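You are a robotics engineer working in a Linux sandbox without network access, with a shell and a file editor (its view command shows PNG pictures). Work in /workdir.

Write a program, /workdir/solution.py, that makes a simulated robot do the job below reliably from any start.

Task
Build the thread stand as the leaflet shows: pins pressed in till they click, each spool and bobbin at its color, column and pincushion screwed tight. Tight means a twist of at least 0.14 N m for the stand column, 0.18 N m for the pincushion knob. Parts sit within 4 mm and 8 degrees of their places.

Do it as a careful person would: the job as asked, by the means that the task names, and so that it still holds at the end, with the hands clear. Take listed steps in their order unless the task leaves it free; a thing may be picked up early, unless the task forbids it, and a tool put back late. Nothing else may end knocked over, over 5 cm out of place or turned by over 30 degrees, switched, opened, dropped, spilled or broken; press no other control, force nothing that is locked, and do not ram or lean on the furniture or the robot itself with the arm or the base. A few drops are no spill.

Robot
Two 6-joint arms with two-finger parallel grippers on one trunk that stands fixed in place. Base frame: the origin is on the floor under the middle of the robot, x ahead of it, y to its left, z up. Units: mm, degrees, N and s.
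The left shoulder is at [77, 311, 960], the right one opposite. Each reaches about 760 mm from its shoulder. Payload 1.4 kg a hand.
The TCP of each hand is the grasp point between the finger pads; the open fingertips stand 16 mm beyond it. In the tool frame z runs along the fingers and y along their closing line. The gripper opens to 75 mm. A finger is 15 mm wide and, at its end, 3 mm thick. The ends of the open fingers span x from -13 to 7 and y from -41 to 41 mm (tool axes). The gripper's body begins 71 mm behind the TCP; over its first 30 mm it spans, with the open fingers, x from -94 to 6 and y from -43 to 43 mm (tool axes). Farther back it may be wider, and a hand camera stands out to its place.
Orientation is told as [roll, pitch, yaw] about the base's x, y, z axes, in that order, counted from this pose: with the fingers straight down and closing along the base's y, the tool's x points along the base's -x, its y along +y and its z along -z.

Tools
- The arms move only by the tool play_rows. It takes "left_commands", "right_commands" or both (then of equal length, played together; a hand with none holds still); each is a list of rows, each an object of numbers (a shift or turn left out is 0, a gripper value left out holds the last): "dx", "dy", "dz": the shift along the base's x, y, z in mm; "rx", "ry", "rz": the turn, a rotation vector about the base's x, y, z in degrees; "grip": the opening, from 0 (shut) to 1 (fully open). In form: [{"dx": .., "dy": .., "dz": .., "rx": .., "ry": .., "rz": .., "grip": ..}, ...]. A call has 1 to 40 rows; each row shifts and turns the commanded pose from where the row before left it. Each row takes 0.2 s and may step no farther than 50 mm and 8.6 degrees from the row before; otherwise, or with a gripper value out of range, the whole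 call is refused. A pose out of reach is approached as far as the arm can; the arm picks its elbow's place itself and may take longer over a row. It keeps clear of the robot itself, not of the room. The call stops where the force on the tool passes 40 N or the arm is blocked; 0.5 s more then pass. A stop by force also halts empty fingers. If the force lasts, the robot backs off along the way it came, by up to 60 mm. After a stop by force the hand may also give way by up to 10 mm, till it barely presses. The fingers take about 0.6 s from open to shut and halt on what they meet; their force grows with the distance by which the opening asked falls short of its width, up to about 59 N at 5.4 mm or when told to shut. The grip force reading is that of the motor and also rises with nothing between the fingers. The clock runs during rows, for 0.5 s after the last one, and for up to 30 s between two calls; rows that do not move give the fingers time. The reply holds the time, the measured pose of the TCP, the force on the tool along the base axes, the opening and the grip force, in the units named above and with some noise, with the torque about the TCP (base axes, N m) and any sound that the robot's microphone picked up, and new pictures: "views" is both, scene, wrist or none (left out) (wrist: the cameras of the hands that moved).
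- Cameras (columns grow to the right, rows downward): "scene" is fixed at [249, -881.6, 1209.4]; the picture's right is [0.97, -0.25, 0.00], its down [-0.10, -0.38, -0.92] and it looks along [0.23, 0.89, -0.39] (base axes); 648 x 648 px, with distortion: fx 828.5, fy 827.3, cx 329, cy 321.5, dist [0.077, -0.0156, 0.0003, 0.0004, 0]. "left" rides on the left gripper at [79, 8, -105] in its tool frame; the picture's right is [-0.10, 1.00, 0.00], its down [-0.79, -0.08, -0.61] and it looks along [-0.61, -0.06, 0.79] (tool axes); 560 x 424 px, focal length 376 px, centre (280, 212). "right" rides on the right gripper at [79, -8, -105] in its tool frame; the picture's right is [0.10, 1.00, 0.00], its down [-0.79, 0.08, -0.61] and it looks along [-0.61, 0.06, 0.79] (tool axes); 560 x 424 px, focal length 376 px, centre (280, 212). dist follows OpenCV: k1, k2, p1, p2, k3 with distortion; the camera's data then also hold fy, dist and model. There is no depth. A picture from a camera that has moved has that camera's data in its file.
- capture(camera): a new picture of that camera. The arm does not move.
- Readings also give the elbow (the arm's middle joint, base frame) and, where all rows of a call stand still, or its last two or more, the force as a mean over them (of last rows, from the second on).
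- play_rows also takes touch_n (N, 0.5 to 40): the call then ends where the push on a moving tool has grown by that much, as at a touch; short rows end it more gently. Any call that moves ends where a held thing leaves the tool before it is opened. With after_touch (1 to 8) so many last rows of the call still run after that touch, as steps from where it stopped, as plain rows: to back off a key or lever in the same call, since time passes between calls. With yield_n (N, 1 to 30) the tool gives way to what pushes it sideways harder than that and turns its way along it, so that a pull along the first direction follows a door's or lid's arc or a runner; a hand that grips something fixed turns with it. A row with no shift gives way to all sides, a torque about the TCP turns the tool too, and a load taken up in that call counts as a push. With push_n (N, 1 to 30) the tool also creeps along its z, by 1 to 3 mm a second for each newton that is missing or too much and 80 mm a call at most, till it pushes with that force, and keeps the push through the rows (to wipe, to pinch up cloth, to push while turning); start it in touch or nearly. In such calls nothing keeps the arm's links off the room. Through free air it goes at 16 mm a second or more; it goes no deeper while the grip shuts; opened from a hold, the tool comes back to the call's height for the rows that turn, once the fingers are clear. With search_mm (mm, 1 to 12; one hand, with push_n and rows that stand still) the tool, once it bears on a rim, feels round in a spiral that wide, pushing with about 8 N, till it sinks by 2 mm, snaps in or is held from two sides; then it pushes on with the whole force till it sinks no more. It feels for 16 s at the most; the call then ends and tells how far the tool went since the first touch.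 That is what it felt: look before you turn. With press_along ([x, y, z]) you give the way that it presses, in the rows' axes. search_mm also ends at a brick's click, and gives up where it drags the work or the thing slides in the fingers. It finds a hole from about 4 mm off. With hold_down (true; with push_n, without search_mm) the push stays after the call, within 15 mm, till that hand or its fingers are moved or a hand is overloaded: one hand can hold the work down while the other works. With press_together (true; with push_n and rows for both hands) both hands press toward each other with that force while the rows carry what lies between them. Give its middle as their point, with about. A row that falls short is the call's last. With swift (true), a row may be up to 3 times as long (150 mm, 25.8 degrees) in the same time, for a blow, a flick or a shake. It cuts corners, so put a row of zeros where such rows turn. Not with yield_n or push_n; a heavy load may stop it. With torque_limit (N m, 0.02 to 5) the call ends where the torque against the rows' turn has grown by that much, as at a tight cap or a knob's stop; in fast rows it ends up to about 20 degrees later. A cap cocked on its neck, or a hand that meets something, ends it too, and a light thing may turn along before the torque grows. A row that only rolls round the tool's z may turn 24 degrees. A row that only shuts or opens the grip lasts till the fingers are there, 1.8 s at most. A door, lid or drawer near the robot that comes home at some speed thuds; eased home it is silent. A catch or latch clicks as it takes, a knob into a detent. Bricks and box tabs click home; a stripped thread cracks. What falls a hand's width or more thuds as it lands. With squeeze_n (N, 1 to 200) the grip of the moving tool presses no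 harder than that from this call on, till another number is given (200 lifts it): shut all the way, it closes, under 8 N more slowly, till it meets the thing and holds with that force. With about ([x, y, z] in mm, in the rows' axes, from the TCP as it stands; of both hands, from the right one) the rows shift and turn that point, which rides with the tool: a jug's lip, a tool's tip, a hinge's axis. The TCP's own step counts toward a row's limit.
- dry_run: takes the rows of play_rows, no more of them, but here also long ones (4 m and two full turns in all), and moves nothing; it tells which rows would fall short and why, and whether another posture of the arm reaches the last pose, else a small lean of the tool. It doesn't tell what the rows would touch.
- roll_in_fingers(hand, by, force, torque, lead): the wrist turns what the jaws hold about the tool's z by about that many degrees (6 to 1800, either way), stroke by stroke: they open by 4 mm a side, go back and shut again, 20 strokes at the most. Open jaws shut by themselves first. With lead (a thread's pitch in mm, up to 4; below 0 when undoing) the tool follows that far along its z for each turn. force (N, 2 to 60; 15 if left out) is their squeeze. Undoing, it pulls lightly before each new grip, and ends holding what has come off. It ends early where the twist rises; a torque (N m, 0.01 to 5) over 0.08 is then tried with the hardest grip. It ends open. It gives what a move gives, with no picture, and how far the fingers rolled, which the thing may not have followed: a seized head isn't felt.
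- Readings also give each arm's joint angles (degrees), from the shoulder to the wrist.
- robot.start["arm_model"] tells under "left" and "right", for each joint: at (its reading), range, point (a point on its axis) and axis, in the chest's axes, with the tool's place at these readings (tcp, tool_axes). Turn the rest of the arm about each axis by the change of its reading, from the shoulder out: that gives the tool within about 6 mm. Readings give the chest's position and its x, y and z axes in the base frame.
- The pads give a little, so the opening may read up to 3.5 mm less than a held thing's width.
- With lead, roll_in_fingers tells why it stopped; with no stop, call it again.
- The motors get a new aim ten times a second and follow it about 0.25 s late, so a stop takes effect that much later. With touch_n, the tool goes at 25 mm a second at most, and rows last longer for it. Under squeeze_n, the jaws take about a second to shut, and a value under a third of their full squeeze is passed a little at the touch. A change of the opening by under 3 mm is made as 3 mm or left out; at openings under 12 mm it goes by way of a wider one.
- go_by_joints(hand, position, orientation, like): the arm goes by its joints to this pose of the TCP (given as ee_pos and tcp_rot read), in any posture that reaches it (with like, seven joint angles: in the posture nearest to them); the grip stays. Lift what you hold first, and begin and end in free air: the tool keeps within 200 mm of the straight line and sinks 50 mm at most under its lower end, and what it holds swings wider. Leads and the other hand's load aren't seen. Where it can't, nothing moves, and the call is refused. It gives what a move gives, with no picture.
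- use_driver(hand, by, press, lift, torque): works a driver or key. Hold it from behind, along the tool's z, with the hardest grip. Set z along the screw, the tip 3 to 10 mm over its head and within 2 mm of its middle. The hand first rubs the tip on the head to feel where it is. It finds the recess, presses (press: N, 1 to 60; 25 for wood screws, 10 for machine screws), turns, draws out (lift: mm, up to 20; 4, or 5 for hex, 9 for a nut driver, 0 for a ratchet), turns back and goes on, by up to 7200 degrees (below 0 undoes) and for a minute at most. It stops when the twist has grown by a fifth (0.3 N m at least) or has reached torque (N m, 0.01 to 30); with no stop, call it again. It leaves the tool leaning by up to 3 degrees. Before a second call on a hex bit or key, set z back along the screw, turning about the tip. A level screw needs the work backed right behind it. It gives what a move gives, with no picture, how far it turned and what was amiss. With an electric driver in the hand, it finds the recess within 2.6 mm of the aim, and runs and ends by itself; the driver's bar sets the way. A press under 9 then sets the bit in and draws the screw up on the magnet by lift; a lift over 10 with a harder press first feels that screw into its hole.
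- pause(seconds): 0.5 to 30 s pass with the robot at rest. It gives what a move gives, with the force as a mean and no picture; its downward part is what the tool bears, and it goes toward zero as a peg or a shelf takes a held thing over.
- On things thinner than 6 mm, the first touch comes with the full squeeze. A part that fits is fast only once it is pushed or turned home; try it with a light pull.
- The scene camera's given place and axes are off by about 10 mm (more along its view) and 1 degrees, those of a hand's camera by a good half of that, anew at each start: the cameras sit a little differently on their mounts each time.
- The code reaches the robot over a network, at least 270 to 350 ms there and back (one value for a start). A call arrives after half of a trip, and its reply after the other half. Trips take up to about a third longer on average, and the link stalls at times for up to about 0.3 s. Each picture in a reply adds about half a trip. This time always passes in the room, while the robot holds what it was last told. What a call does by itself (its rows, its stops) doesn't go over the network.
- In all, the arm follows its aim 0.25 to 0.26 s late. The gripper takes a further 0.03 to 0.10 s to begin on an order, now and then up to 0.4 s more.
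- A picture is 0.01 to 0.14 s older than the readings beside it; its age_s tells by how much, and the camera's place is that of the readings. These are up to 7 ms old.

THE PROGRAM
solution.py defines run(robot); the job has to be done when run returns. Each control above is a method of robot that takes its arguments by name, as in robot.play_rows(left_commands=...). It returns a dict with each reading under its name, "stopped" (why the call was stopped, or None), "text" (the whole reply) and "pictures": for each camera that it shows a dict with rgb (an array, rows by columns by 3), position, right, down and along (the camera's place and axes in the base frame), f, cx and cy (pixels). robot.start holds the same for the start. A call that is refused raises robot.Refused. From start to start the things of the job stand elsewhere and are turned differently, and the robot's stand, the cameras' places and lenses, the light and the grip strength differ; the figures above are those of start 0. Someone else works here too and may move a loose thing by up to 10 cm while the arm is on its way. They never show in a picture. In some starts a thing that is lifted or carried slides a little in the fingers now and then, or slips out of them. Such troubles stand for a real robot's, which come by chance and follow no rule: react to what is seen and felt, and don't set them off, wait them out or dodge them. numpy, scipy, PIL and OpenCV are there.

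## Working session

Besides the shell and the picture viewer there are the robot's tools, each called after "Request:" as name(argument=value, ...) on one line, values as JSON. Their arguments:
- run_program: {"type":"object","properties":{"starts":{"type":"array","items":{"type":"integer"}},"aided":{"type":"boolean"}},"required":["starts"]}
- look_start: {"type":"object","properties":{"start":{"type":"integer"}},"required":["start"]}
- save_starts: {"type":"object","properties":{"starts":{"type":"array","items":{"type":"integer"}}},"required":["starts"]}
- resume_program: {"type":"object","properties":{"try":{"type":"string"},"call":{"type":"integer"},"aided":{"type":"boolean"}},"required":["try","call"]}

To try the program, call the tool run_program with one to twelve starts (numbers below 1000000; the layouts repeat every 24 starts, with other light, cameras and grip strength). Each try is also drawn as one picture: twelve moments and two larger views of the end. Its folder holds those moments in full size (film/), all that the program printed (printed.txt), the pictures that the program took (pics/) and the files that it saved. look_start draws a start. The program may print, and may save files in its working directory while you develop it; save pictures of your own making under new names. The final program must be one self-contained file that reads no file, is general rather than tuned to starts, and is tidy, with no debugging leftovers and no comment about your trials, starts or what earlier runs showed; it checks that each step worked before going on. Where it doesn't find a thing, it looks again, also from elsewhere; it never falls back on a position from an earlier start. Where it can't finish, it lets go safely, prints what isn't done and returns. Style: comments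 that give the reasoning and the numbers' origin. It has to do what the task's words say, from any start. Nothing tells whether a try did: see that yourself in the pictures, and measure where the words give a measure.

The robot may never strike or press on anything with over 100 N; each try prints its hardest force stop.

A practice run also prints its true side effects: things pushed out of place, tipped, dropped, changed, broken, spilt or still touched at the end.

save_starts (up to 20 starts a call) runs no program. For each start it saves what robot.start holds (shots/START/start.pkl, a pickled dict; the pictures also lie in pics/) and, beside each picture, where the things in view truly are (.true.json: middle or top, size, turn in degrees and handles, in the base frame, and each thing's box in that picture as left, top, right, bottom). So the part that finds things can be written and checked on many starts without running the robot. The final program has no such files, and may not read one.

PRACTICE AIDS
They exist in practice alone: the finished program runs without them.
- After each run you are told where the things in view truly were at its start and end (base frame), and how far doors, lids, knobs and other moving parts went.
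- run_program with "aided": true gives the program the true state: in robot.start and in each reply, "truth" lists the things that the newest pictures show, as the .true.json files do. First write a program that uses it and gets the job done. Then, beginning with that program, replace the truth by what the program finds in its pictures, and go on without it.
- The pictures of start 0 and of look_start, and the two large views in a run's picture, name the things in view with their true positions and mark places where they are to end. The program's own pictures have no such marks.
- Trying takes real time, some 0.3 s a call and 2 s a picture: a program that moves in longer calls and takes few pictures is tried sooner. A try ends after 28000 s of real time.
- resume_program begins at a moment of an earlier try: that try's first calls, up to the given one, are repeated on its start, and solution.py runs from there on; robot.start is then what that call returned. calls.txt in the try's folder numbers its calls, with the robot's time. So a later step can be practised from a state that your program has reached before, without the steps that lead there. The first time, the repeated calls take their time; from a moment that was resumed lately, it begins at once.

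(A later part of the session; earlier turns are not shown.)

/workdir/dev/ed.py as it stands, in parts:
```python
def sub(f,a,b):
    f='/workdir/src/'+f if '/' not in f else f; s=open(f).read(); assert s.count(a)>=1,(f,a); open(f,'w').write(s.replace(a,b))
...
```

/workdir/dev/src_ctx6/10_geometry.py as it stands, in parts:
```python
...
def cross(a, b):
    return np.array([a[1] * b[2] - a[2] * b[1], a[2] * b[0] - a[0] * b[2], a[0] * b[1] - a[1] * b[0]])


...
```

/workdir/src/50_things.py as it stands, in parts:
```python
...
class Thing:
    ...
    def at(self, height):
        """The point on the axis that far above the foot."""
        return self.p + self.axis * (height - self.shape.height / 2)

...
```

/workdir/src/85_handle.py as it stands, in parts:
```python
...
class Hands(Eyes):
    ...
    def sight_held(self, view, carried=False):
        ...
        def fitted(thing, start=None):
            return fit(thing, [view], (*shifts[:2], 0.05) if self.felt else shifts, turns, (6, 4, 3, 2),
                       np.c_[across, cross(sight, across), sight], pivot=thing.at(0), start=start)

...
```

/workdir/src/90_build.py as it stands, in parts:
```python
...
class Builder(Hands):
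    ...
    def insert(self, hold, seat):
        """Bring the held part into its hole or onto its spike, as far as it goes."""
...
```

```bash
cd /workdir && cat src/50_things.py src/55_shapes.py && cat dev/src_ctx6/85_handle.py | sed -n 60,125p
```

```text
# ---------------------------------------------------------------------------
# The parts: all are turned shapes, so a profile tells what is seen of them
# from any side and how near a point is to them.
# ---------------------------------------------------------------------------

TABLE, BOARD_TOP, BASE_TOP = 750.0, 758.0, 771.5


class Shape:
    """A profile of (radius, height, material) runs from the axis at the foot round to the
    axis at the top. A material reaches from its corner to the next. The origin is at half height."""

    def __init__(self, name, profile, reversible=False):
        self.name, self.reversible = name, reversible
        corners = np.array([corner[:2] for corner in profile], float)
        self.radius, self.height = corners[:, 0].max(), corners[:, 1].max()
        self.size = math.hypot(self.radius, self.height / 2)
        self.corners = corners - [0, self.height / 2]
        self.materials = [corner[2] for corner in profile]
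        self.runs = np.roll(self.corners, -1, axis=0) - self.corners
        self.lengths = np.hypot(*self.runs.T)
        self.runs /= self.lengths[:, None]
        # Points on the surface, about 3 mm apart.
        rings = [corner + run * way for corner, run, length in zip(self.corners[:-1], self.runs, self.lengths)
                 for way in np.arange(0, length, 3)]
        self.surface = np.array([at_height(r * heading(a), z) for r, z in rings
                                 for a in np.linspace(0, 2 * math.pi, int(2 * r) + 1, endpoint=False)])
        # A table of signed distances in steps of 0.25 mm, to 12 mm outside the part.
        self.origin = np.array([0.0, -self.height / 2 - 12])
        solid = np.zeros((int(4 * self.height) + 97, int(4 * self.radius) + 49), np.uint8)
        cv2.fillPoly(solid, [np.round((self.corners - self.origin) * 4).astype(np.int32)], 1)
        self.distances = (cv2.distanceTransform(1 - solid, cv2.DIST_L2, 5)
                          - cv2.distanceTransform(solid, cv2.DIST_L2, 5)) / 4

    def distance(self, radius, height):
        rows, columns = self.distances.shape
        column, row = radius * 4 + 0.5, (height - self.origin[1]) * 4 + 0.5
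        c, r = np.minimum(column, columns - 1), np.clip(row, 0, rows - 1)
        return self.distances[r.astype(int), c.astype(int)] + np.hypot(column - c, row - r) / 4

    def rest_height(self, tilt):
        """How high the origin is when the shape touches the ground with its axis at this tilt."""
        return (self.corners[:, 0] * math.sin(tilt) - self.corners[:, 1] * math.cos(tilt)).max()

    def outline(self, eye, spacing):
        """The edges that an eye sees (both in the part's own frame), about `spacing` mm apart."""
        far, bearing = math.hypot(eye[0], eye[1]) + 1e-6, math.atan2(eye[1], eye[0])
        outward = self.runs[:, ::-1] * [1, -1]
        # A band faces the eye where gain * cos(angle from the eye's bearing) > level.
        gain = outward[:, 0] * far
        level = outward[:, 0] * self.corners[:, 0] - outward[:, 1] * (eye[2] - self.corners[:, 1])
        found = []
        for i, (r, z) in enumerate(self.corners):
            (dr, dz), (pr, pz) = self.runs[i], self.runs[i - 1]
            here, before = self.materials[i], self.materials[i - 1]
            if abs(level[i]) < abs(gain[i]) and outward[i, 0] > 0 and here:
                count = max(1, round(self.lengths[i] / spacing))
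                way = (np.arange(count) + 0.5) * self.lengths[i] / count
                for side in (-1, 1):
                    a = side * math.acos(level[i] / gain[i])
                    found += [(r + dr * s, z + dz * s, a, dr, 0, dz, -dz, 0, dr, here, 0) for s in way]
            if r < 1:
                continue
            bend = pr * dz - pz * dr
            crease = not here & before or abs(bend) > 0.8
            count = int(np.clip(2 * math.pi * r / spacing, 10, 90))
            for a in (np.arange(count) + 0.5) * 2 * math.pi / count:
                facing = gain[i] * math.cos(a) > level[i], gain[i - 1] * math.cos(a) > level[i - 1]
                if facing[0] and here and (crease if facing[1] else bend > 0):
                    found.append((r, z, a, 0, 1, 0, dr, 0, dz, here, before * facing[1]))
                elif facing[1] and before and (crease if facing[0] else bend > 0):
                    found.append((r, z, a, 0, 1, 0, -pr, 0, -pz, before, 0))
        rows = np.array(found).reshape(-1, 11)
        c, s = np.cos(rows[:, 2] + bearing), np.sin(rows[:, 2] + bearing)
        points = np.c_[rows[:, 0] * c, rows[:, 0] * s, rows[:, 1]]
        tangents, inward = (np.c_[v[:, 0] * c - v[:, 1] * s, v[:, 0] * s + v[:, 1] * c, v[:, 2]]
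                            for v in (rows[:, 3:6], rows[:, 6:9]))
        # Drop what the part itself covers.
        rays = eye - points
        rays /= np.linalg.norm(rays, axis=1)[:, None]
        probes = points[:, None] + rays[:, None] * np.geomspace(1, 2 * self.size, 24)[:, None]
        clear = self.distance(np.hypot(probes[..., 0], probes[..., 1]), probes[..., 2]).min(1) > -0.6
        return [a[clear] for a in (points, tangents, inward, rows[:, 9].astype(np.uint16),
                                   rows[:, 10].astype(np.uint16))]


# The base, as the leaflet shows it from above: clockwise from the peg, 60 degrees apart.
COLOURS = {"red": RED, "yellow": YELLOW, "green": GREEN, "blue": BLUE, "purple": PURPLE}
SITE_CIRCLE, DISC_RADIUS, DISC_RISE = 57.4, 18.4, 0.6
SITES = {name: SITE_CIRCLE * heading(-60 * DEG * i) for i, name in enumerate(["peg", *COLOURS])}


class BaseShape(Shape):
    """The base adds the rims of its coloured discs, which tell how it is turned, and the
    parts that stand on it. These are upright things in its own frame."""

    def __init__(self, parts=()):
        super().__init__("base", [(0, 0, 0), (82, 0.6, WOOD), (82, 20, WOOD), (0, 20, 0)])
        self.parts = list(parts)

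    def outline(self, eye, spacing):
        pieces = [(None, super().outline(eye, 1.5 * spacing))]
        count = int(np.clip(2 * math.pi * DISC_RADIUS / spacing, 16, 48))
        out = np.array([heading(a) for a in np.arange(count) * 2 * math.pi / count])
        for name, colour in COLOURS.items():
            middle = at_height(SITES[name], self.height / 2 + DISC_RISE)
            pieces.append((None, [middle + DISC_RADIUS * out, np.cross(UP, out), -out,
                                  np.full(count, colour, np.uint16), np.full(count, WOOD, np.uint16)]))
        for part in self.parts:
            points, tangents, inward, inner, outer = part.shape.outline(eye - part.p, spacing)
            # Parts that are only slipped on have a millimetre of play.
            play = 0 if part.shape in (STUD, PEG, COLUMN, PIN) else ROUGH
            pieces.append((part, [part.p + points, tangents, inward, inner | play, outer]))
        columns = [np.concatenate(column) for column in zip(*(piece for _, piece in pieces))]
        owners = np.concatenate([np.full(len(piece[0]), id(owner)) for owner, piece in pieces])
        clear = (owners == id(None)) | (columns[0][:, 2] > self.height / 2 - 0.5)
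        for part in self.parts:
            clear &= (owners == id(part)) | ~part.covers(columns[0], eye)
        return [column[clear] for column in columns]


class Thing:
    """A shape at a pose; its axis points from its foot to its top."""

    def __init__(self, shape, p, R):
        self.shape, self.p, self.R = shape, np.array(p, float), R
        self.support = self.evidence = self.in_sight = 0.0

    @property
    def axis(self):
        return self.R[:, 2]

    def at(self, height):
        """The point on the axis that far above the foot."""
        return self.p + self.axis * (height - self.shape.height / 2)

    def carried(self, p, R):
        """The thing after its frame has been put at a pose."""
        return Thing(self.shape, p + R @ self.p, R @ self.R)

    def relative(self, p, R):
        """The thing in the frame of a pose."""
        thing = copy.copy(self)
        thing.p, thing.R = (self.p - p) @ R, R.T @ self.R
        return thing

    def surface(self):
        return self.p + self.shape.surface @ self.R.T

    def distance(self, points):
        offset = points - self.p
        height = offset @ self.axis
        return self.shape.distance(np.sqrt(np.maximum((offset ** 2).sum(-1) - height ** 2, 0)), height)

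    def outline(self, view, others=()):
        spacing = max(4 * norm(view.eye - self.p) / view.f, self.shape.size / 18)
        points, tangents, inward, inner, outer = self.shape.outline((view.eye - self.p) @ self.R, spacing)
        points = self.p + points @ self.R.T
        clear = np.ones(len(points), bool)
        for other in others:
            if norm(other.p - self.p) > 1 or other.shape is not self.shape:
                clear &= ~other.covers(points, view.eye)
        return points[clear], tangents[clear] @ self.R.T, inward[clear] @ self.R.T, inner[clear], outer[clear]

    def covers(self, points, eye):
        """Which points the cylinder round this thing hides from an eye."""
        start, ray = (eye - self.p) @ self.R, (points - eye) @ self.R
        a = (ray[:, :2] ** 2).sum(1) + 1e-9
        middle = -ray[:, :2] @ start[:2] / a
        spread = middle ** 2 - (start[:2] @ start[:2] - self.shape.radius ** 2) / a
        half = np.sqrt(np.maximum(spread, 0))
        ends = (np.array([[-0.5], [0.5]]) * self.shape.height - start[2]) / (ray[:, 2] + 1e-9)
        enter, leave = np.maximum(middle - half, ends.min(0)), np.minimum(middle + half, ends.max(0))
        return (spread > 0) & (enter < np.minimum(leave, 0.985)) & (leave > 0)


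def search(guess, views, spans, frame=np.eye(3), others=()):
    """Try a guessed thing at all places up to `spans` mm along the first two axes of frame.

    Returns it at the best one, with the agreement summed over its outline as evidence.
    """
    step = max(1.7 * min(norm(view.eye - guess.p) / view.f for view in views), max(spans) / 22)
    a, b = (grid.ravel() for grid in np.meshgrid(*[np.arange(-int(s / step), int(s / step) + 1) for s in spans]))
    places = guess.p + step * (np.outer(a, frame[:, 0]) + np.outer(b, frame[:, 1]))
    total = np.zeros(len(places))
    for view in views:
        outline = guess.outline(view, others)
        skip = len(outline[0]) // 90 + 1
        shifts = view.project(places) - view.project(guess.p)
        total += skip * view.match([column[::skip] for column in outline], shifts).sum(0)
    best = (total - 0.1 * abs(total.max()) * (a * a + b * b) * (step / max(spans)) ** 2).argmax()
    thing = Thing(guess.shape, places[best], guess.R)
    thing.evidence = total[best]
    return thing


def fit(guess, views, shifts, turns, reaches=(4, 3, 2), frame=np.eye(3), others=(), pivot=None, start=None):
    """Move a guessed thing onto its edges in the pictures, and return it as a new one.

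    shifts (mm) and turns (degrees) say how far off the guess may be along and about the
    axes of frame, at the point pivot. The thing is placed as the last picture shows it; the
    other cameras may be a millimetre off. The result's evidence is the number of its
    outline's points that lie on edges, and its support their share.
    """
    thing = Thing(guess.shape, (start or guess).p, (start or guess).R)
    views, offsets = [copy.copy(view) for view in views], np.zeros(3 * len(views) - 3)
    prior = np.eye(6 + len(offsets))
    prior[:3, :3] = frame.T / np.array(shifts, float)[:, None]
    prior[3:6, 3:6] = frame.T / (np.array(turns, float)[:, None] * DEG)
    lever = np.zeros(3) if pivot is None else (pivot - guess.p) @ guess.R
    for reach in reaches:
        anchor = thing.p + thing.R @ lever
        slopes, misses, sures, weights, in_sight = [np.zeros((0, len(prior)))], [[]], [[]], [[]], 0
        for index, view in enumerate(views):
            outline = thing.outline(view, others)
            if len(outline[0]) == 0:
                continue
            rough = 1 + (outline[3] >= ROUGH) * 0.8 * view.f / norm(view.eye - thing.p)
            seen, sure, normals, pixels = view.edges(outline, max(reach, round(rough.max())))
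            in_sight += seen.sum()
            points, sure, normals, pixels, rough = (a[sure > 0] for a in (outline[0], sure, normals, pixels, rough))
            # How each point's pixel moves along its normal as the point moves.
            local = (points - view.eye) @ view.axes
            slope = np.c_[normals, -(normals * local[:, :2]).sum(1) / local[:, 2]] * (view.f / local[:, 2:])
            slope = slope @ view.axes.T / rough[:, None]
            slopes.append(np.c_[slope, np.cross(points - anchor, slope), np.kron(np.eye(len(views))[index, :-1], slope)])
            misses.append(((pixels - view.project(points)) * normals).sum(1) / rough)
            sures.append(sure)
            # Errors within a picture are related: it counts as 20 points of 0.4 pixels at most.
            weights.append(sure * min(1, 20 / max(sure.sum(), 1)) / 0.4 ** 2)
        slopes, misses, sures, weights = (np.concatenate(a) for a in (slopes, misses, sures, weights))
        drift = prior @ np.r_[anchor - guess.p - guess.R @ lever, turn_of(thing.R @ guess.R.T), offsets]
        left = misses
        for scale in (reach, reach / 2, reach / 3, reach / 3):
            weighted = slopes.T * (weights / (1 + (left / scale) ** 2) ** 2)
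            step = np.linalg.solve(weighted @ slopes + prior.T @ prior, weighted @ misses - prior.T @ drift)
            left = misses - slopes @ step
        thing.R = turn(step[3:6]) @ thing.R
        thing.p = anchor + step[:3] - thing.R @ lever
        offsets += step[6:]
        for view, shift in zip(views, step[6:].reshape(-1, 3)):
            view.eye = view.eye - shift
        thing.evidence = float(sures @ np.exp(-(left / 1.2) ** 2))
        thing.support, thing.in_sight = thing.evidence / max(in_sight, 1), in_sight
        if thing.evidence < 3:
            break
    return thing


def mirrored(lower_half, height):
    """The whole profile of a part that is alike at both ends."""
    materials = [corner[2] for corner in lower_half]
    upper = zip(lower_half[::-1], materials[-2::-1] + [0])
    return lower_half + [(r, height - z, material) for (r, z, _), material in upper]


# The profiles are measured from close pictures. Bores count as dark spots.
METAL = GREY_SPOT | DARK
BASE = BaseShape()
STUD = Shape("base stud", [(0, 0, 0), (3.9, 0, BRASS), (3.9, 12, BRASS), (2.9, 13, BRASS), (0, 13, 0)])
PEG = Shape("peg", [(0, 0, 0), (5.5, 0, WOOD), (5.5, 12, WOOD), (3.5, 14, WOOD), (0, 14, 0)])
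COLUMN = Shape("column", [(0, 0, DARK), (4.2, 0, WOOD), (12.4, 0, WOOD), (12.4, 12.7, WOOD), (10.3, 21.6, WOOD),
                          (10.3, 81, WOOD), (12.4, 89.6, WOOD), (12.4, 94.8, WOOD), (2.9, 94.8, BRASS),
                          (2.9, 107.8, BRASS), (1.7, 109, BRASS), (0, 109, 0)])
# A pin's end mirrors the colour of the disc that it nears.
GLOSS = BRASS | WOOD | DARK | RED | YELLOW | GREEN
PIN = Shape("pin", mirrored([(0, 0, GLOSS), (1.7, 0, GLOSS), (2.5, 0.8, GLOSS), (2.5, 12, BRASS)], 75), reversible=True)
SPOOLS = {name: Shape(name + " spool", mirrored(
    [(0, 0, DARK), (3.3, 0, PALE), (5, 0, colour), (11.4, 0, PALE), (13.5, 0, PALE), (13.5, 3.2, PALE),
     (12.8, 3.2, colour)], 45), reversible=True) for name, colour in COLOURS.items()}
BOBBINS = {name: Shape(name + " bobbin", mirrored(
    [(0, 0, DARK), (3, 0, colour), (10, 0, colour), (10, 0.8, colour), (9.15, 0.8, colour)], 11.6),
    reversible=True) for name, colour in COLOURS.items()}
# The thimble's side mirrors whatever it stands on.
MIRROR = METAL | PALE | BOARD | WOOD
THIMBLE = Shape("thimble", [(0, 0, DARK), (7, 0, MIRROR), (8.9, 0, MIRROR), (7.8, 19, MIRROR),
                            (6.9, 22, METAL | PALE), (0, 22, 0)])
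DISH = Shape("dish", [(0, 0, 0), (3.4, 0, TEAL), (37.5, 0, TEAL), (39.1, 14.5, TEAL), (35.5, 14.5, TEAL),
                      (35.1, 3.4, TEAL), (3.4, 3.4, 0), (0, 3.4, 0)])
CLOTH = PINK | ROUGH
CUSHION = Shape("pincushion", [(0, 0, DARK), (3.2, 0, WOOD), (11.8, 0, WOOD), (11.8, 13.5, WOOD),
                               (20.8, 19, WOOD | BOARD), (20.8, 30.5, CLOTH)]
                + [(22 * math.cos(a), 36.2 + 14.3 * math.sin(a), CLOTH) for a in np.arange(0, 91, 15) * DEG])

    def close(self, arm, grasp, shape):
        arm.grip(0, squeeze_n=SQUEEZES.get(shape, LIGHT_SQUEEZE))
        # The pads give by up to 3.5 mm.
        if not max(grasp.width - 4.5, 0.8) < arm.opening < grasp.width + 2.5:
            arm.grip(grasp.opening)
            raise Trouble(f"the fingers did not close on the {shape.name}")

    def pick(self, hold, thing, views):
        arm, grasp = hold.arm, hold.grasp
        spun = self.reach(hold, thing, views)
        held = spun.relative(*arm.pose())
        self.close(arm, grasp, thing.shape)
        # Closing centres the part between the pads and squares it with them.
        planned = grasp.part(thing.shape)
        held.p[1] = planned.p[1]
        held.R = swing(held.axis, held.axis * [1, 0, 1]) @ held.R
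        arm.held, self.gripped, self.grasp = held, held, grasp
        self.table.take(thing)
        p, R = arm.pose()
        arm.line(p + hold.rise * UP, R, 35, free=False, views="wrist")
        self.sight_held(arm.view(), carried=True)

    def has_dropped(self, arm):
        return arm.opening < max(self.grasp.width - 6, 0.8)

    def sight_held(self, view, carried=False):
        """Bring the held part's pose in the tool frame up to date with a picture, and return it.

        One picture tells little of its distance, so that stays near what was known before.
        After a carry, or if it fits badly, it may have slid down or tipped.
        """
        arm, (p, R) = view.arm, view.tool
        guess, pivot = self.gripped.carried(p, R), p + R @ self.grasp.pad
        if self.has_dropped(arm):
            raise Trouble(f"the {guess.shape.name} has slipped out of the fingers")

        def fitted(thing, start=None):
            return fit(thing, [view], (0.6, 0.6, 1.5), (2, 2, 2), (6, 4, 3, 2), pivot=pivot, start=start)

        def slid(thing):
            """The thing slid to where its foot's outline fits clearly better, if there is such a place."""
            outline, slides = thing.outline(view), np.outer(np.arange(-28, 21) / 2, UP)
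            foot = (outline[0] - thing.at(0)) @ thing.axis < 4
            scores = view.match([column[foot] for column in outline],
                                view.project(thing.at(0) + slides) - view.project(thing.at(0))).sum(0) / max(foot.sum(), 1)
            clearly = scores.max() > max(0.35, scores[26:31].max() + 0.2)
            return thing.carried(slides[scores.argmax()], np.eye(3)) if clearly else thing

        seen = steady = fitted(guess, arm.held.carried(p, R))
        if carried and (lower := slid(steady)) is not steady:
            seen = max(fitted(lower), steady, key=lambda thing: thing.support - 0.05 * (thing is steady))
        if seen.support < 0.5:
            # It swings freely about the line between the pads, and rocks a little across it.
            tipped = [slid(guess.relative(pivot, np.eye(3)).carried(pivot, turn(R @ [rock, tilt, 0] * DEG)))
                      for tilt in range(-42, 43, 6) for rock in (-6, -3, 0, 3, 6)]
            tipped.sort(key=lambda thing: -view.agreement(thing.outline(view)))
            seen = max([seen, *map(fitted, tipped[:8])], key=lambda thing: thing.support + 0.15 * (thing is seen))
        if seen.support < 0.3:
            raise Trouble(f"the {guess.shape.name} does not show between the fingers")
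        arm.held = seen.relative(p, R)
        if seen is not steady:
            self.gripped = arm.held
        return arm.held

    def carry(self, hold):
```

```bash
cd /workdir && cat src/40_view.py && cat dev/trace.py
```

```text
# ---------------------------------------------------------------------------
# Pictures
# ---------------------------------------------------------------------------

# Labels of pixels. ROUGH marks outlines instead: those that are known only to a millimetre.
(RED, YELLOW, GREEN, BLUE, PURPLE, TEAL, PINK,
 WOOD, BOARD, BRASS, PALE, DARK, GREY_SPOT, WARM_SPOT, HIDDEN, ROUGH) = (1 << i for i in range(16))
# Hue (degrees), saturation and brightness of each material, with the table as white.
MATERIALS = {RED: (350, 16, .5, 1, .12, 9), YELLOW: (41, 62, .5, 1, .2, 9),
             GREEN: (85, 155, .28, 1, .1, 9), BLUE: (205, 238, .36, 1, .1, 9),
             PURPLE: (252, 310, .28, 1, .1, 9), TEAL: (160, 200, .2, 1, .1, 9),
             PINK: (322, 354, .3, .72, .15, 9), WOOD: (20, 36, .38, .8, .18, 9),
             BOARD: (30, 44, .2, .47, .4, 9), BRASS: (28, 60, .56, 1, .1, 9),
             PALE: (0, 360, 0, .2, .35, 9), DARK: (0, 360, 0, 1, 0, .33)}


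class View:
    """A picture from a hand camera, with the arm's readings when it was taken."""

    def __init__(self, arm, picture):
        self.arm, self.opening = arm, arm.opening
        self.motors, self.going = arm.motors, arm.going
        self.f, self.centre = picture["f"], np.array([picture["cx"], picture["cy"]]) - 0.5
        self.image = self.balanced(picture["rgb"])
        hue, saturation, value = cv2.split(cv2.cvtColor(cv2.GaussianBlur(self.image, (0, 0), 0.7),
                                                        cv2.COLOR_RGB2HSV))
        self.labels = np.zeros(hue.shape, np.uint16)
        for bit, (h0, h1, s0, s1, v0, v1) in MATERIALS.items():
            in_hue = (hue >= h0) & (hue <= h1) if h0 < h1 else (hue >= h0) | (hue <= h1)
            self.labels[in_hue & (saturation >= s0) & (saturation <= s1) & (value >= v0) & (value <= v1)] |= bit
        self.mark_spots(hue, saturation, value)
        self.bars = self.edge_maps()
        self.place()

    def mark_spots(self, hue, saturation, value):
        """Bare metal has no steady colour, but it stands out from what is round it."""
        small = np.clip(self.image[::2, ::2] * 170, 0, 255).astype(np.uint8)
        contrast = self.image - cv2.resize(cv2.medianBlur(small, 25), hue.shape[::-1]) / np.float32(170)
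        grey = ((saturation < 0.12) & (value > 0.6)).astype(np.float32)
        table = (cv2.blur(grey * value, (61, 61)) + 0.05) / (cv2.blur(grey, (61, 61)) + 0.05)
        unlike_table = (abs(value - table) > 0.13) | (saturation > 0.1)
        self.labels[(abs(contrast).max(2) > 0.11) & (saturation < 0.25) & unlike_table] |= GREY_SPOT
        self.labels[(contrast[..., 2] < -0.12) & (saturation > 0.35) & (hue > 25) & (hue < 60)] |= WARM_SPOT

    def edge_maps(self):
        """How clearly an edge runs through each pixel (0 to 255), for 8 directions of its normal."""
        soft = cv2.GaussianBlur(self.image, (0, 0), 0.9)
        x, y = cv2.Sobel(soft, -1, 1, 0) / 8, cv2.Sobel(soft, -1, 0, 1) / 8
        plain, slanted = (x * x - y * y).sum(2), 2 * (x * y).sum(2)
        slopes = np.sqrt(np.maximum([plain * math.cos(a) + slanted * math.sin(a)
                                     for a in np.arange(8) * math.pi / 4], 0))
        # The grain of a picture gives slopes of up to about 0.008.
        slopes = np.maximum(slopes - 0.008, 0)
        return (255 * slopes / (slopes + 0.025)).astype(np.uint8)

    def balanced(self, rgb):
        """Scale the channels so that the table, which is bright and nearly grey, is 1."""
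        some = rgb[::4, ::4].reshape(-1, 3).astype(np.float32) + 1
        some = some[some[:, 1] > 0.55 * np.percentile(some[:, 1], 90)]
        red, blue = np.log(some[:, [0, 2]] / some[:, 1:2]).T
        grey = some[(abs(red) < 0.2) & (blue > -0.27) & (blue < 0.25)]
        if len(grey) > 1200 or self.arm.white is None:
            self.arm.white = np.median(grey if len(grey) else some, axis=0)
        return rgb.astype(np.float32) / self.arm.white

    def camera(self, errors):
        """The tool's and the camera's poses under a calibration."""
        p, R = self.arm.pose_at(self.motors + errors[BACKLASH] * self.going, errors)
        shift, axes = self.arm.lens(errors)
        return (p, R), (p + R @ shift, R @ axes)

    def place(self):
        """Take up the arm's present calibration, and blank out the hand and the border."""
        self.tool, (self.eye, self.axes) = self.camera(self.arm.errors)
        p, R = self.tool
        hand = np.zeros(self.labels.shape, np.uint8)
        pieces = [np.vstack([finger_corners(cut, self.opening, side) for cut in pair])
                  for side in (-1, 1) for pair in zip(FINGER_CUTS, FINGER_CUTS[1:])]
        x, z = CARRIAGE_EDGE
        pieces.append(np.array([(x, y, depth) for y in (-80, 80) for depth in (z, -110)]))
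        for piece in pieces:
            hull = cv2.convexHull(self.project(p + piece @ R.T).round().astype(np.int32))
            cv2.fillConvexPoly(hand, hull, 1)
        hand[[0, -1]] = hand[:, [0, -1]] = 1
        self.labels &= HIDDEN - 1
        self.labels[cv2.dilate(hand, np.ones((5, 5), np.uint8)) > 0] |= HIDDEN

    def project(self, points):
        local = (points - self.eye) @ self.axes
        return local[..., :2] / np.maximum(local[..., 2:], 1.0) * self.f + self.centre

    def labels_at(self, pixels):
        rows, columns = self.labels.shape
        return self.labels[np.clip(pixels[..., 1] + 0.5, 0, rows - 1).astype(int),
                           np.clip(pixels[..., 0] + 0.5, 0, columns - 1).astype(int)]

    def trace(self, outline):
        """An outline's pixels and outward normals.

        An outline holds points, their tangents, a way into the material on one side,
        that material, and the one on the other side (0: any other).
        """
        points, tangents, inward = outline[:3]
        pixels = self.project(points)
        along = self.project(points + 0.1 * tangents) - pixels
        normals = along[:, ::-1] * [1, -1] / (np.hypot(*along.T)[:, None] + 1e-9)
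        normals[((self.project(points + 0.1 * inward) - pixels) * normals).sum(1) > 0] *= -1
        return pixels, normals

    def match(self, outline, shifts):
        """For each shift in pixels, how well each point of an outline agrees with the picture.

        An edge with the right material inside counts up to 1, a bare spot -0.25, and
        a point out of sight nothing.
        """
        pixels, normals = self.trace(outline)
        rows, columns = self.labels.shape
        spots = pixels[:, None] + shifts
        u, v = np.clip(spots + 0.5, 0, [columns - 1, rows - 1]).astype(int).transpose(2, 0, 1)
        direction = np.round(np.arctan2(normals[:, 1], normals[:, 0]) * 8 / math.pi).astype(int) % 8
        inner = self.labels_at(spots - 2 * normals[:, None]) & outline[3][:, None] > 0
        agreement = self.bars[direction[:, None], v, u] * np.where(inner, 1.25, 0.4) / 255 - 0.25
        return np.where(self.labels[v, u] & HIDDEN, 0, agreement)

    def agreement(self, outline):
        return self.match(outline, np.zeros((1, 2))).sum()

    def edges(self, outline, reach):
        """Look for each point of an outline along its normal, up to `reach` pixels off.

        Returns which points are in sight, how sure each find is (0 to 1), the normals
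        and the pixels found.
        """
        inner, outer = outline[3:]
        pixels, normals = self.trace(outline)
        # Half-pixel steps; 6 more at each end for telling the materials.
        offsets = np.arange(-2 * reach - 6, 2 * reach + 7) / 2
        lines = (pixels[:, None] + normals[:, None] * offsets[:, None]).astype(np.float32)
        # Three lines side by side even out the grain.
        aside = (normals[:, None, ::-1] * [1.2, -1.2]).astype(np.float32)
        colours = sum(cv2.remap(self.image, lines + k * aside, None, cv2.INTER_LINEAR, borderMode=cv2.BORDER_REPLICATE)
                      for k in (-1, 0, 1)) / 3
        labels = self.labels_at(lines)
        count = len(offsets) - 12

        def share(mask, *shifts):
            return sum(mask[:, 6 + s:6 + s + count].astype(np.float32) for s in shifts) / len(shifts)

        is_inner = (labels & inner[:, None]) > 0
        is_outer = np.where(outer[:, None] > 0, (labels & outer[:, None]) > 0, ~is_inner)
        hidden = (labels & HIDDEN) > 0
        slope = np.zeros(labels.shape, np.float32)
        slope[:, 1:-1] = np.sqrt(((colours[:, 2:] - colours[:, :-2]) ** 2).sum(2))
        peaks = np.zeros_like(hidden)
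        peaks[:, 1:-1] = (slope[:, 1:-1] >= slope[:, 2:]) & (slope[:, 1:-1] > slope[:, :-2])
        sure = share(peaks, 0) * np.clip(share(slope, 0) / 0.035 - 0.5, 0, 1) * (share(hidden, -2, 0, 2) == 0)
        sure *= 0.3 + 0.7 * share(is_inner, -3, -4, -6)
        merit = sure * np.sqrt(share(slope, 0)) * (0.4 + 0.6 * share(is_outer, 3, 4, 6))
        best = (merit * (1 - 0.5 * (offsets[6:-6] / reach) ** 2)).argmax(1)
        index = np.arange(len(pixels))
        # The edge lies at the middle of the slope's hump.
        near = best[:, None] + np.arange(3, 10)
        hump = np.maximum(slope[index[:, None], near] - 0.55 * slope[index, best + 6][:, None], 0) + 1e-9
        found_at = (hump * offsets[near]).sum(1) / hump.sum(1)
        in_sight = ~hidden[:, len(offsets) // 2]
        return in_sight, in_sight * sure[index, best], normals, pixels + normals * found_at[:, None]
import sys,pickle,time,traceback
np.set_printoptions(precision=1,suppress=True,linewidth=200)
class Spy:
    def __init__(s,robot): s.r=robot; s.calls=0; s.pics=0; s.t=robot.start['time_s']; s.start=robot.start; s.Refused=robot.Refused; s.truth={}
    def __getattr__(s,n):
        f=getattr(s.r,n)
        def g(**k):
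            r=f(**k); s.calls+=1; s.t=r['time_s']
            if r['pictures']:
                s.pics+=1
                for p in r['pictures'].values(): p['n']=s.pics
            if r['stopped']: say('STOP',r['stopped'])
            if r.get('heard'): say('heard',r['heard'])
            return r
        return g
SPY=None; REC=None
def say(*a): print('%4.0f c%d p%d'%(SPY.t,SPY.calls,SPY.pics),*a)
def rec(*a): pickle.dump(a,REC); REC.flush()
def pack(t): return None if t is None else (t.shape.name,t.p,t.R,[(x.shape.name,x.p) for x in getattr(t.shape,'parts',[])],t.support,t.evidence)
_vi=View.__init__
def _view_init(self,arm,picture):
    _vi(self,arm,picture); self.n=picture.get('n',0); self.truth=arm.reply.get('truth')
    rec('view',self.n,dict(side=arm.side,motors=arm.motors,command=arm.command,opening=arm.opening,errors=arm.errors,t=SPY.t,truth=self.truth,white=arm.white,held=pack(arm.held),pic={k:picture[k] for k in('f','cx','cy')}))
View.__init__=_view_init
def wrap_(cls,name,after=None,before=None):
    f=getattr(cls,name)
    def g(self,*a,**k):
        c0=time.process_time(); b=before(self,*a,**k) if before else None
        try: r=f(self,*a,**k)
        except Trouble as e: say('!',name,e); raise
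        if after: after(self,r,b,time.process_time()-c0,*a,**k)
        return r
    setattr(cls,name,g)
def tl(t): return '%s %s t%.0f s%.2f e%.0f'%(t.shape.name,t.p,angle(t.axis,UP)/DEG,t.support,t.evidence)
TN={'spool':'embroidery spool','bobbin':'bobbin','dish':'notions dish','thimble':'thimble','pin':'spool pin','column':'stand column','pincushion':'pincushion knob'}
def _base(s,r,b,c,view):
    rec('fit',view.n,'base',pack(r)); say('  base',r.p,'d',r.p-b.p,'yaw%+.1f'%(turn_of(r.R@b.R.T)[2]/DEG),'s%.2f e%.0f'%(r.support,r.evidence))
wrap_(Eyes,'sight_base',_base,lambda s,v:s.table.base)
def _held(s,r,b,c,view,*a,**k):
    t=r.carried(*view.tool); t.support,t.evidence=r.support,r.evidence; rec('fit',view.n,'held',pack(t)); say('  held d',r.p-b.p,'turn',turn_of(swing(b.axis,r.axis))/DEG,'s%.2f e%.0f'%(r.support,r.evidence),'SLID' if s.gripped is not b else '','w',view.arm.opening)
wrap_(Hands,'sight_held',_held,lambda s,v,*a,**k:s.gripped)
def _insp(s,r,b,c,guess):
    say('inspect',guess.shape.name,guess.p,'->',tl(r[0]) if r[0] else None,'cpu%.0f'%c)
    for v in r[1]: rec('fit',v.n,'inspect',pack(r[0] or guess))
wrap_(Eyes,'inspect',_insp)
def _refit(s,r,b,c,thing,views):
    if sys._getframe(2).f_code.co_name=='reach': rec('fit',views[-1].n,'reach%d'%len(views),pack(r)); say('  refit',len(views),'d',r.p-thing.p,'s%.2f e%.0f'%(r.support,r.evidence))
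wrap_(Eyes,'refit',_refit)
def hl(h): return '%s lean%.0f d%.0f az%.0f c%.1f'%(h.arm.side,h.grasp.lean/DEG,h.grasp.pad[2],math.atan2(*-h.grasp.hand(h.thing)[1][1::-1,0])/DEG,h.cost)
wrap_(Planner,'route',lambda s,r,b,c,*a:say('route',hl(r[0]),'->',hl(r[1]),r[1].thing.p,'t%.0f'%(angle(r[1].thing.axis,UP)/DEG),'SEAT' if r[2] else 'REST','cpu%.0f'%c))
wrap_(Arm,'settle',lambda s,r,b,c,*a,**k:k.get('tries')!=0 and say('  settle %.1f in %d'%(r,SPY.calls-b)),lambda *a,**k:SPY.calls)
def ft(a): return 'F %s'%np.array(a.reply[a.side+'_contact_force'])
wrap_(Arm,'sink',lambda s,r,b,c,way,force:say('  sink %.1f:'%way,s.pose()[0]-b[0],'in',SPY.calls-b[1],ft(s)),lambda s,*a:(s.pose()[0],SPY.calls))
wrap_(Hands,'close',lambda s,r,b,c,arm,g,sh:say('  close',arm.opening,arm.reply[arm.side+'_grasp_force']))
wrap_(Hands,'put',lambda s,r,b,c,h:say('put',tl(s.table.loose[-1])))
wrap_(Builder,'insert',lambda s,r,b,c,h,seat:say('inserted',seat.shape.name))
def tru(arm):
    if not arm.held or not arm.reply.get('truth'): return ''
    t=arm.held.carried(*arm.pose()); L=[x for x in arm.reply['truth'] if x['name']==TN[t.shape.name.split()[-1]] and norm(x['centre']-t.p)<25]
    return 'bel %.1f true %s t%s'%(t.at(0)[2],L[0]['foot_top_z'][0],L[0]['tilt']) if L else ''
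wrap_(Builder,'sink_and_aim',lambda s,r,b,c,arm,seat,*a:say('  depth %.1f'%s.depth(arm,seat,*r),tru(arm)))
wrap_(Builder,'bearing_aim',lambda s,r,b,c,arm,seat,*a:say('  bears',arm.held.shape.name,'%.1f'%b),lambda s,*a:s.depth(*a))
wrap_(Builder,'lower',lambda s,r,b,c,arm,seat,*a:say('  lowered',r,'%.1f'%s.depth(arm,seat,*a),tru(arm)))
wrap_(Builder,'check',lambda s,r,b,c,seat,*a:say('checked',seat.shape.name,'%.1f'%r,'looks',SPY.pics-b),lambda *a:SPY.pics)
wrap_(Builder,'slide_base',lambda s,r,b,c,h,shift:say('slid base',hl(h),shift))
wrap_(Builder,'lift_off',lambda s,r,b,c,*a:say('lifted off'))
wrap_(Builder,'press_top',lambda s,r,b,c,*a:say('pressed top'))
def _sent(s,r,b,c,*a,**k):
    rec('send',SPY.calls,SPY.t,s.side,s.command,s.motors,s.lead.copy(),s.reply[s.side+'_contact_force'],s.reply[s.side+'_torque'],sys._getframe(2).f_code.co_name)
    if sys._getframe(3).f_code.co_name=='press':
        L=sys._getframe(3).f_locals; h,t=s.pose(); say('    push',L['force'],h+t@L['point']-L['p']-L['R']@L['point'],turn_of(t@L['R'].T)/DEG,ft(s))
wrap_(Arm,'send',_sent)
wrap_(Builder,'press',lambda s,r,b,c,arm,*a,**k:say('press',arm.clicked,SPY.calls-b,ft(arm)),lambda *a,**k:SPY.calls)
wrap_(Builder,'off_seat',lambda s,r,b,c,seat,v:say('height',seat.shape.name,*([None] if r is None else ['s%.2f'%r.support,'t%.0f'%(angle(r.axis,UP)/DEG),'%.1f'%r.p[2]])))
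wrap_(Builder,'swing_round',lambda s,r,b,c,arm,pose,ax,an,push=0,**k:push and say('  swing %.0f push %d twist %.2f'%(an[-1]/DEG,push,r),ft(arm)))
wrap_(Planner,'stroke',lambda s,r,b,c,*a:say('stroke',r[0] and hl(r[0]),'%.0f'%(r[1]/DEG)))
def _surv(s,r,b,c):
    say('survey cpu%.0f'%c,'base',s.table.base.p,'front',MAP_X[s.table.top].min(),'; '.join('%s %s t%.0f s%.2f'%(t.shape.name,t.p[:2].astype(int),angle(t.axis,UP)/DEG,t.support) for t in s.table.loose if t.support<.5 or angle(t.axis,UP)>.2))
wrap_(Eyes,'survey',_surv)
wrap_(Calibration,'solve',lambda s,r,b,c:say('calib %.2f'%r,len(s.sightings)))
SEATS=[x for seats in STEPS for x in seats]
def state(s,*a):
    say('=====',*[x[0].shape.name for x in a]); tb=s.table
    rec('state',SPY.calls,dict(mounted=[SEATS.index(x) for x in s.mounted],done=[SEATS.index(x) for x in s.done],arms=[(a.errors,a.command,a.lead,a.white) for a in s.arms],base=pack(tb.base),loose=[pack(t) for t in tb.loose]))
    pickle.dump({k:v for k,v in tb.__dict__.items() if k not in('base','loose')},open('maps.pkl','wb'))
wrap_(Builder,'advance',None,state); wrap_(Builder,'audit',None,state)
def records(d):
    f=open(f'/workdir/runs/{d}/rec.pkl','rb'); o=[]
    while True:
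        try: o.append(pickle.load(f))
        except EOFError: return o
ALLSHAPES={s.name:s for s in [STUD,PEG,COLUMN,PIN,THIMBLE,DISH,CUSHION,*SPOOLS.values(),*BOBBINS.values()]}
def unpack(k):
    t=Thing(BaseShape([Thing(ALLSHAPES[n],p,np.eye(3)) for n,p in k[3]]) if k[0]=='base' else ALLSHAPES[k[0]],k[1],k[2]); t.support,t.evidence=k[4:]; return t
def resumed(robot,d,call):
    S=[r[2] for r in records(d) if r[0]=='state' and r[1]==call][-1]; b=Builder(robot)
    for a,v in zip(b.arms,S['arms']): a.errors,a.command,a.lead,a.white=v
    tb=b.table=Table.__new__(Table); tb.__dict__.update(pickle.load(open(f'/workdir/runs/{d}/maps.pkl','rb')))
    tb.base,tb.loose=unpack(S['base']),[unpack(k) for k in S['loose']]; b.planner=Planner(b.arms,tb)
    b.mounted={SEATS[i]:p for i,p in zip(S['mounted'],tb.base.shape.parts[2:])}; b.done={SEATS[i] for i in S['done']}; b.handy=tb.base.p.copy() if b.mounted else None; return b
def onward(b,steps,limit=3600,tries=3):
    """build, going on past failed steps"""
    for seats in steps:
        sh=seats[0].shape; site=seats[0].site
        if SPY.t>limit: return
        if sh not in(PIN,COLUMN,THIMBLE) and not any(x.shape in(PIN,COLUMN) and apart(x.site,site)<1 for x in b.done): continue
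        if 'bobbin' in sh.name and not any('spool' in x.shape.name and apart(x.site,site)<1 for x in b.done): continue
        try:
            for _ in range(4*len(seats)):
                if free:=[x for x in seats if x not in b.done]: b.persist(b.advance,free,tries=tries)
        except Trouble: say('GAVE UP',sh.name)
def dev(f):
    def run(robot):
        global SPY,REC
        SPY=Spy(robot); REC=open('rec.pkl','wb'); sys.stdout=open('out.txt','w',buffering=1); t0=time.time()
        try: f(SPY)
        except Exception: traceback.print_exc(file=sys.stdout)
        finally: say('END real %.0f cpu %.0f'%(time.time()-t0,time.process_time())); sys.stdout=sys.__stdout__
    return run
run=dev(run)
```

```bash
cd /workdir && cat dev/ed.py && python - <<'E'
import sys; sys.path.insert(0,'dev')
from ed import *
sub('85_handle.py','''np.c_[across, cross(sight, across), sight], pivot=thing.at(0), start=start)''','''np.c_[across, cross(sight, across), sight], pivot=thing.at(0) if self.felt else pivot, start=start)''')
E
python dev/build.py && cd dev && time python t9.py '033*' spool,bobbin,dish,pin,thimble,column,pincushion
```

```text
def sub(f,a,b):
    f='/workdir/src/'+f if '/' not in f else f; s=open(f).read(); assert s.count(a)>=1,(f,a); open(f,'w').write(s.replace(a,b))
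def between(f,a,b,new):
    f='/workdir/src/'+f if '/' not in f else f; s=open(f).read(); i=s.index(a); j=s.index(b,i) if b else len(s); open(f,'w').write(s[:i]+new+s[j:])
033_start26 171 blue spool SLID [ 1.7 -0.2 12.3] 1 deg s0.73
033_start26 284 dish SLID [ 2.2 -0.1 -2.1] 3 deg s0.87
033_start26 285 dish SLID [0.1 0.6 3.2] 6 deg s0.89
033_start28 200 red spool SLID [-2.2  0.1 -1.6] 0 deg s0.60
033_start28 221 green spool SLID [-2.6  0.1 -3.7] 0 deg s0.61
033_start36 259 thimble SLID [-2.  -0.1 -3.7] 0 deg s0.51
033_start39 159 green spool SLID [-2.1 -0.1 -1.9] 0 deg s0.52
033_start39 357 dish SLID [0.9 0.3 3.3] 4 deg s0.87
('bobbin', False) 79 new [-0.9  0.2  1.2 -0.4] [0.9 0.6 0.7 0.8] old [-1.   0.2  1.3 -0.4] [1.  0.7 0.9 0.8]
('bobbin', True) 23 new [-0.2  0.3  0.5 -0.2] [1.  0.5 0.5 0.8] old [-0.4  0.4  0.6 -0.2] [0.9 0.5 0.5 0.8]
('dish', False) 17 new [ 0.4 -0.   1.1 -0.1] [0.7 0.4 0.5 0.4] old [ 0.4 -0.1  1.1 -0.1] [0.7 0.4 0.5 0.4]
('dish', True) 1 new [ 1.8  0.1 -0.5  0.3] [0. 0. 0. 0.] old [1.3 0.3 0.  0.4] [0. 0. 0. 0.]
('pin', False) 18 new [ 1.8 -0.1 -1.8 -0. ] [1.  0.6 0.8 0.5] old [ 1.9 -0.1 -1.8 -0.1] [1.2 0.6 0.9 0.7]
('pin', True) 73 new [-0.2 -0.2 -0.3  0.1] [0.8 0.5 0.8 1.2] old [ 0.1 -0.1 -0.9 -0.2] [1.1 0.5 0.7 1. ]
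('spool', False) 126 new [-0.9  0.2  0.7  0.2] [0.9 0.6 0.7 0.7] old [-1.   0.2  0.8  0.1] [0.8 0.6 0.7 0.5]
('spool', True) 4 new [ 8.  -0.5 -5.5 -3.4] [0.9 0.4 0.3 1.8] old [ 4.8  0.1 -3.4 -3.7] [0.4 0.2 0.3 2.4]
('thimble', False) 5 new [-0.8 -0.2  0.3 -1. ] [2.7 0.4 1.7 0.4] old [-0.  -0.2 -0.3 -3.7] [2.4 0.4 1.4 3.3]
('thimble', True) 21 new [-2.   0.   0.1 -0.1] [0.9 0.2 0.7 0.8] old [-1.7 -0.2 -0.  -2. ] [1.2 0.8 0.7 4.4]
real	1m0.402s
user	0m58.086s
sys	0m2.493s
```

```bash
cd /workdir/dev && python t9.py '033*' spool a | grep -B4 -A1 True | head -40; grep -n "bears.*spool" ../runs/033*/out.txt
```

```text
033_start28 236 False [-0.4 -0.1  1.1] tilt [0.7 0.5] 1 s0.42 lean 16
033_start28 243 False [-1.3  1.3  1.9] tilt [0.1 0.2] 0 s0.72 lean 24
033_start28 244 False [-1.4  0.1  1.6] tilt [-0.8 -0.4] 1 s0.70 lean 25
033_start28 245 False [-1.2  0.4  1.6] tilt [-1.  -1.1] 2 s0.70 lean 25
033_start28 246 True [ 6.6  0.1 -5.2] tilt [-2.2 -1.5] 3 s0.00 lean 26
033_start28 247 True [ 8.9 -1.  -5.9] tilt [2.1 0.1] 6 s0.40 lean 29
033_start28 248 True [ 8.6 -0.4 -5.4] tilt [ 1.4 -0.7] 6 s0.36 lean 29
033_start28 249 True [ 7.8 -0.8 -5.7] tilt [1.  0.4] 6 s0.38 lean 30
033_start28 309 False [-1.3  1.3  1.6] tilt [0.3 0. ] 0 s0.55 lean 30
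--
033_start57 167 False [-1.5 -0.1  2.1] tilt [0.5 0.6] 1 s0.71 lean 23
033_start57 168 False [-1.   0.1  1.7] tilt [ 1.4 -0.3] 1 s0.74 lean 23
033_start57 169 False [-0.8 -0.3  0.3] tilt [0.2 0.3] 0 s0.66 lean 24
('spool', False) 126 new [-0.9  0.2  0.7  0.2] [0.9 0.6 0.7 0.7] old [-1.   0.2  0.8  0.1] [0.8 0.6 0.7 0.5]
('spool', True) 4 new [ 8.  -0.5 -5.5 -3.4] [0.9 0.4 0.3 1.8] old [ 4.8  0.1 -3.4 -3.7] [0.4 0.2 0.3 2.4]
../runs/033_start28/out.txt:776:2044 c1034 p246   bears purple spool -6.0
../runs/033_start28/out.txt:858:2203 c1135 p269   bears purple spool -1.0
```

```bash
cd /workdir/dev && sed -n 755,815p ../runs/033_start28/out.txt | cut -c1-170
```

```text
2010 c1015 p240   refit 3 d [-0.2  0.2  0. ] s0.72 e509
2013 c1016 p241   refit 1 d [-1.  -0.3 -0.2] s0.73 e209
2013 c1016 p241   refit 4 d [-0.8 -0.3 -0.3] s0.72 e719
2016 c1018 p241   settle 1.1 in 1
2018 c1019 p241   close 26.2 15.5
2020 c1020 p242   held d [-0.   0.1 -0.4] turn [-0.   0.1  0. ] s0.65 e141  w 26.2
2025 c1021 p243   base [397.5  20.6 761.6] d [-0.9 -1.   0.1] yaw+0.8 s0.59 e302
2025 c1021 p243   held d [ 0.1  0.1 -0.5] turn [-0.1  0.1  0. ] s0.72 e157  w 26.2
2025 c1021 p243   base [397.6  20.6 761.5] d [ 0. -0.  0.] yaw-0.0 s0.59 e301
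2030 c1024 p243   settle 0.5 in 2
2031 c1025 p244   held d [ 0.1  0.2 -0.5] turn [-0.1  0.1  0. ] s0.70 e153  w 26.2
2031 c1025 p244   base [396.4  21.  761.2] d [-1.1  0.5 -0.3] yaw+0.0 s0.62 e288
2035 c1028 p244   settle 0.5 in 3
2036 c1029 p245   held d [ 0.   0.2 -0.5] turn [-0.1  0.1  0. ] s0.69 e151  w 26.2
2036 c1029 p245   base [396.4  21.5 761.2] d [-0.   0.5 -0.3] yaw+0.1 s0.64 e295
2043 c1033 p245   sink 14.2: [ 3.4 -0.6 -1. ] in 4 F [-2.1  2.2  7.2]
2044 c1034 p246   held d [ 0.1  0.1 -0.5] turn [-0.1  0.1  0. ] s0.70 e152  w 26.2
2044 c1034 p246   base [396.7  21.4 760.8] d [ 0.3 -0.1 -0.7] yaw-0.1 s0.63 e295
2044 c1034 p246   depth -6.0 bel 840.6 true 839.0 t3
2044 c1034 p246   held d [ 1.1  0.2 -1.9] turn [-0.6  4.9  0.2] s0.45 e97  w 26.2
2044 c1034 p246   base [396.7  21.4 760.8] d [ 0.   0.  -0.7] yaw-0.0 s0.63 e297
2044 c1034 p246   bears purple spool -6.0
2051 c1038 p246   settle 0.6 in 2
2052 c1039 p247   held d [ 1.1  0.1 -1.8] turn [-0.5  4.9  0.2] s0.47 e101  w 26.2
2052 c1039 p247   base [396.6  21.3 761.7] d [-0.1 -0.1  0.2] yaw-0.1 s0.61 e296
2058 c1042 p247   sink 13.0: [ 1.  -0.5 -5.3] in 3 F [-1.1  1.6  5.6]
2059 c1043 p248   held d [ 1.   0.1 -1.9] turn [-0.5  4.8  0.2] s0.46 e97  w 26.2
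2059 c1043 p248   base [397.4  20.6 761. ] d [ 0.9 -0.7 -0.5] yaw+0.0 s0.64 e308
2059 c1043 p248   depth -1.1 bel 836.0 true 838.0 t6
2064 c1046 p248   settle 0.5 in 2
2065 c1047 p249   held d [ 1.   0.1 -1.8] turn [-0.5  4.9  0.2] s0.46 e98  w 26.2
2065 c1047 p249   base [397.9  21.1 761.5] d [0.5 0.5 0. ] yaw-0.0 s0.61 e304
2071 c1050 p249   sink 14.3: [-0.5  1.4 -6. ] in 3 F [-0.9  0.8  5.5]
2072 c1051 p250   held d [ 1.1  0.  -1.8] turn [-0.4  4.9  0.2] s0.46 e99  w 26.2
2072 c1051 p250   base [398.   21.6 761.1] d [ 0.1  0.5 -0.4] yaw+0.0 s0.62 e300
2072 c1051 p250   depth -1.1 bel 836.2 true 838.0 t6
2076 c1054 p250   settle 0.7 in 2
2078 c1055 p251   held d [ 1.   0.2 -1.8] turn [-0.6  4.7  0.2] s0.47 e100  w 26.2
2078 c1055 p251   base [398.3  21.5 761.9] d [ 0.3 -0.1  0.4] yaw+0.2 s0.63 e304
2079 c1056 p251   settle 0.4 in 1
2080 c1057 p252   held d [ 1.   0.1 -1.8] turn [-0.5  4.8  0.2] s0.45 e96  w 26.2
2080 c1057 p252   base [398.3  21.3 761.9] d [ 0.1 -0.2  0.4] yaw-0.1 s0.62 e301
2088 c1061 p252   sink 13.4: [ 0.  -0.9 -5.5] in 4 F [-2.2  2.7  4.3]
2089 c1062 p253   held d [ 1.   0.2 -1.8] turn [-0.6  4.7  0.3] s0.45 e96  w 26.2
2089 c1062 p253   base [397.7  21.1 761.4] d [-0.7 -0.3 -0.1] yaw-0.1 s0.63 e305
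2089 c1062 p253   depth -0.8 bel 836.1 true 838.0 t6
2094 c1065 p253   settle 0.6 in 2
2095 c1066 p254   held d [ 1.   0.1 -1.8] turn [-0.5  4.8  0.2] s0.45 e96  w 26.2
2095 c1066 p254   base [398.4  21.4 761.8] d [0.7 0.3 0.3] yaw+0.2 s0.64 e311
2100 c1069 p254   sink 14.6: [-0.1  1.5 -6.8] in 3 F [-2.6  3.2  3.6]
2101 c1070 p255   held d [ 0.9  0.1 -1.7] turn [-0.5  4.7  0.2] s0.44 e93  w 26.2
2101 c1070 p255   base [398.6  22.3 761. ] d [ 0.2  0.9 -0.5] yaw-0.0 s0.63 e307
2101 c1070 p255   depth -1.0 bel 835.9 true 838.0 t6
2108 c1074 p255   settle 0.6 in 3
2109 c1075 p256   held d [ 1.   0.1 -1.8] turn [-0.4  4.8  0.2] s0.47 e99  w 26.2
2109 c1075 p256   base [397.8  21.  761.5] d [-0.7 -1.3 -0. ] yaw-0.0 s0.62 e303
2114 c1078 p256   sink 13.2: [ 0.3  1.2 -5. ] in 3 F [-1.8  2.7  5.3]
2115 c1079 p257   held d [ 1.   0.1 -1.8] turn [-0.5  4.7  0.2] s0.44 e93  w 26.2
2115 c1079 p257   base [398.2  21.9 761.1] d [ 0.3  0.8 -0.4] yaw-0.0 s0.61 e296
2115 c1079 p257   depth -1.0 bel 836.2 true 838.0 t7
2121 c1083 p257   settle 0.4 in 3
```

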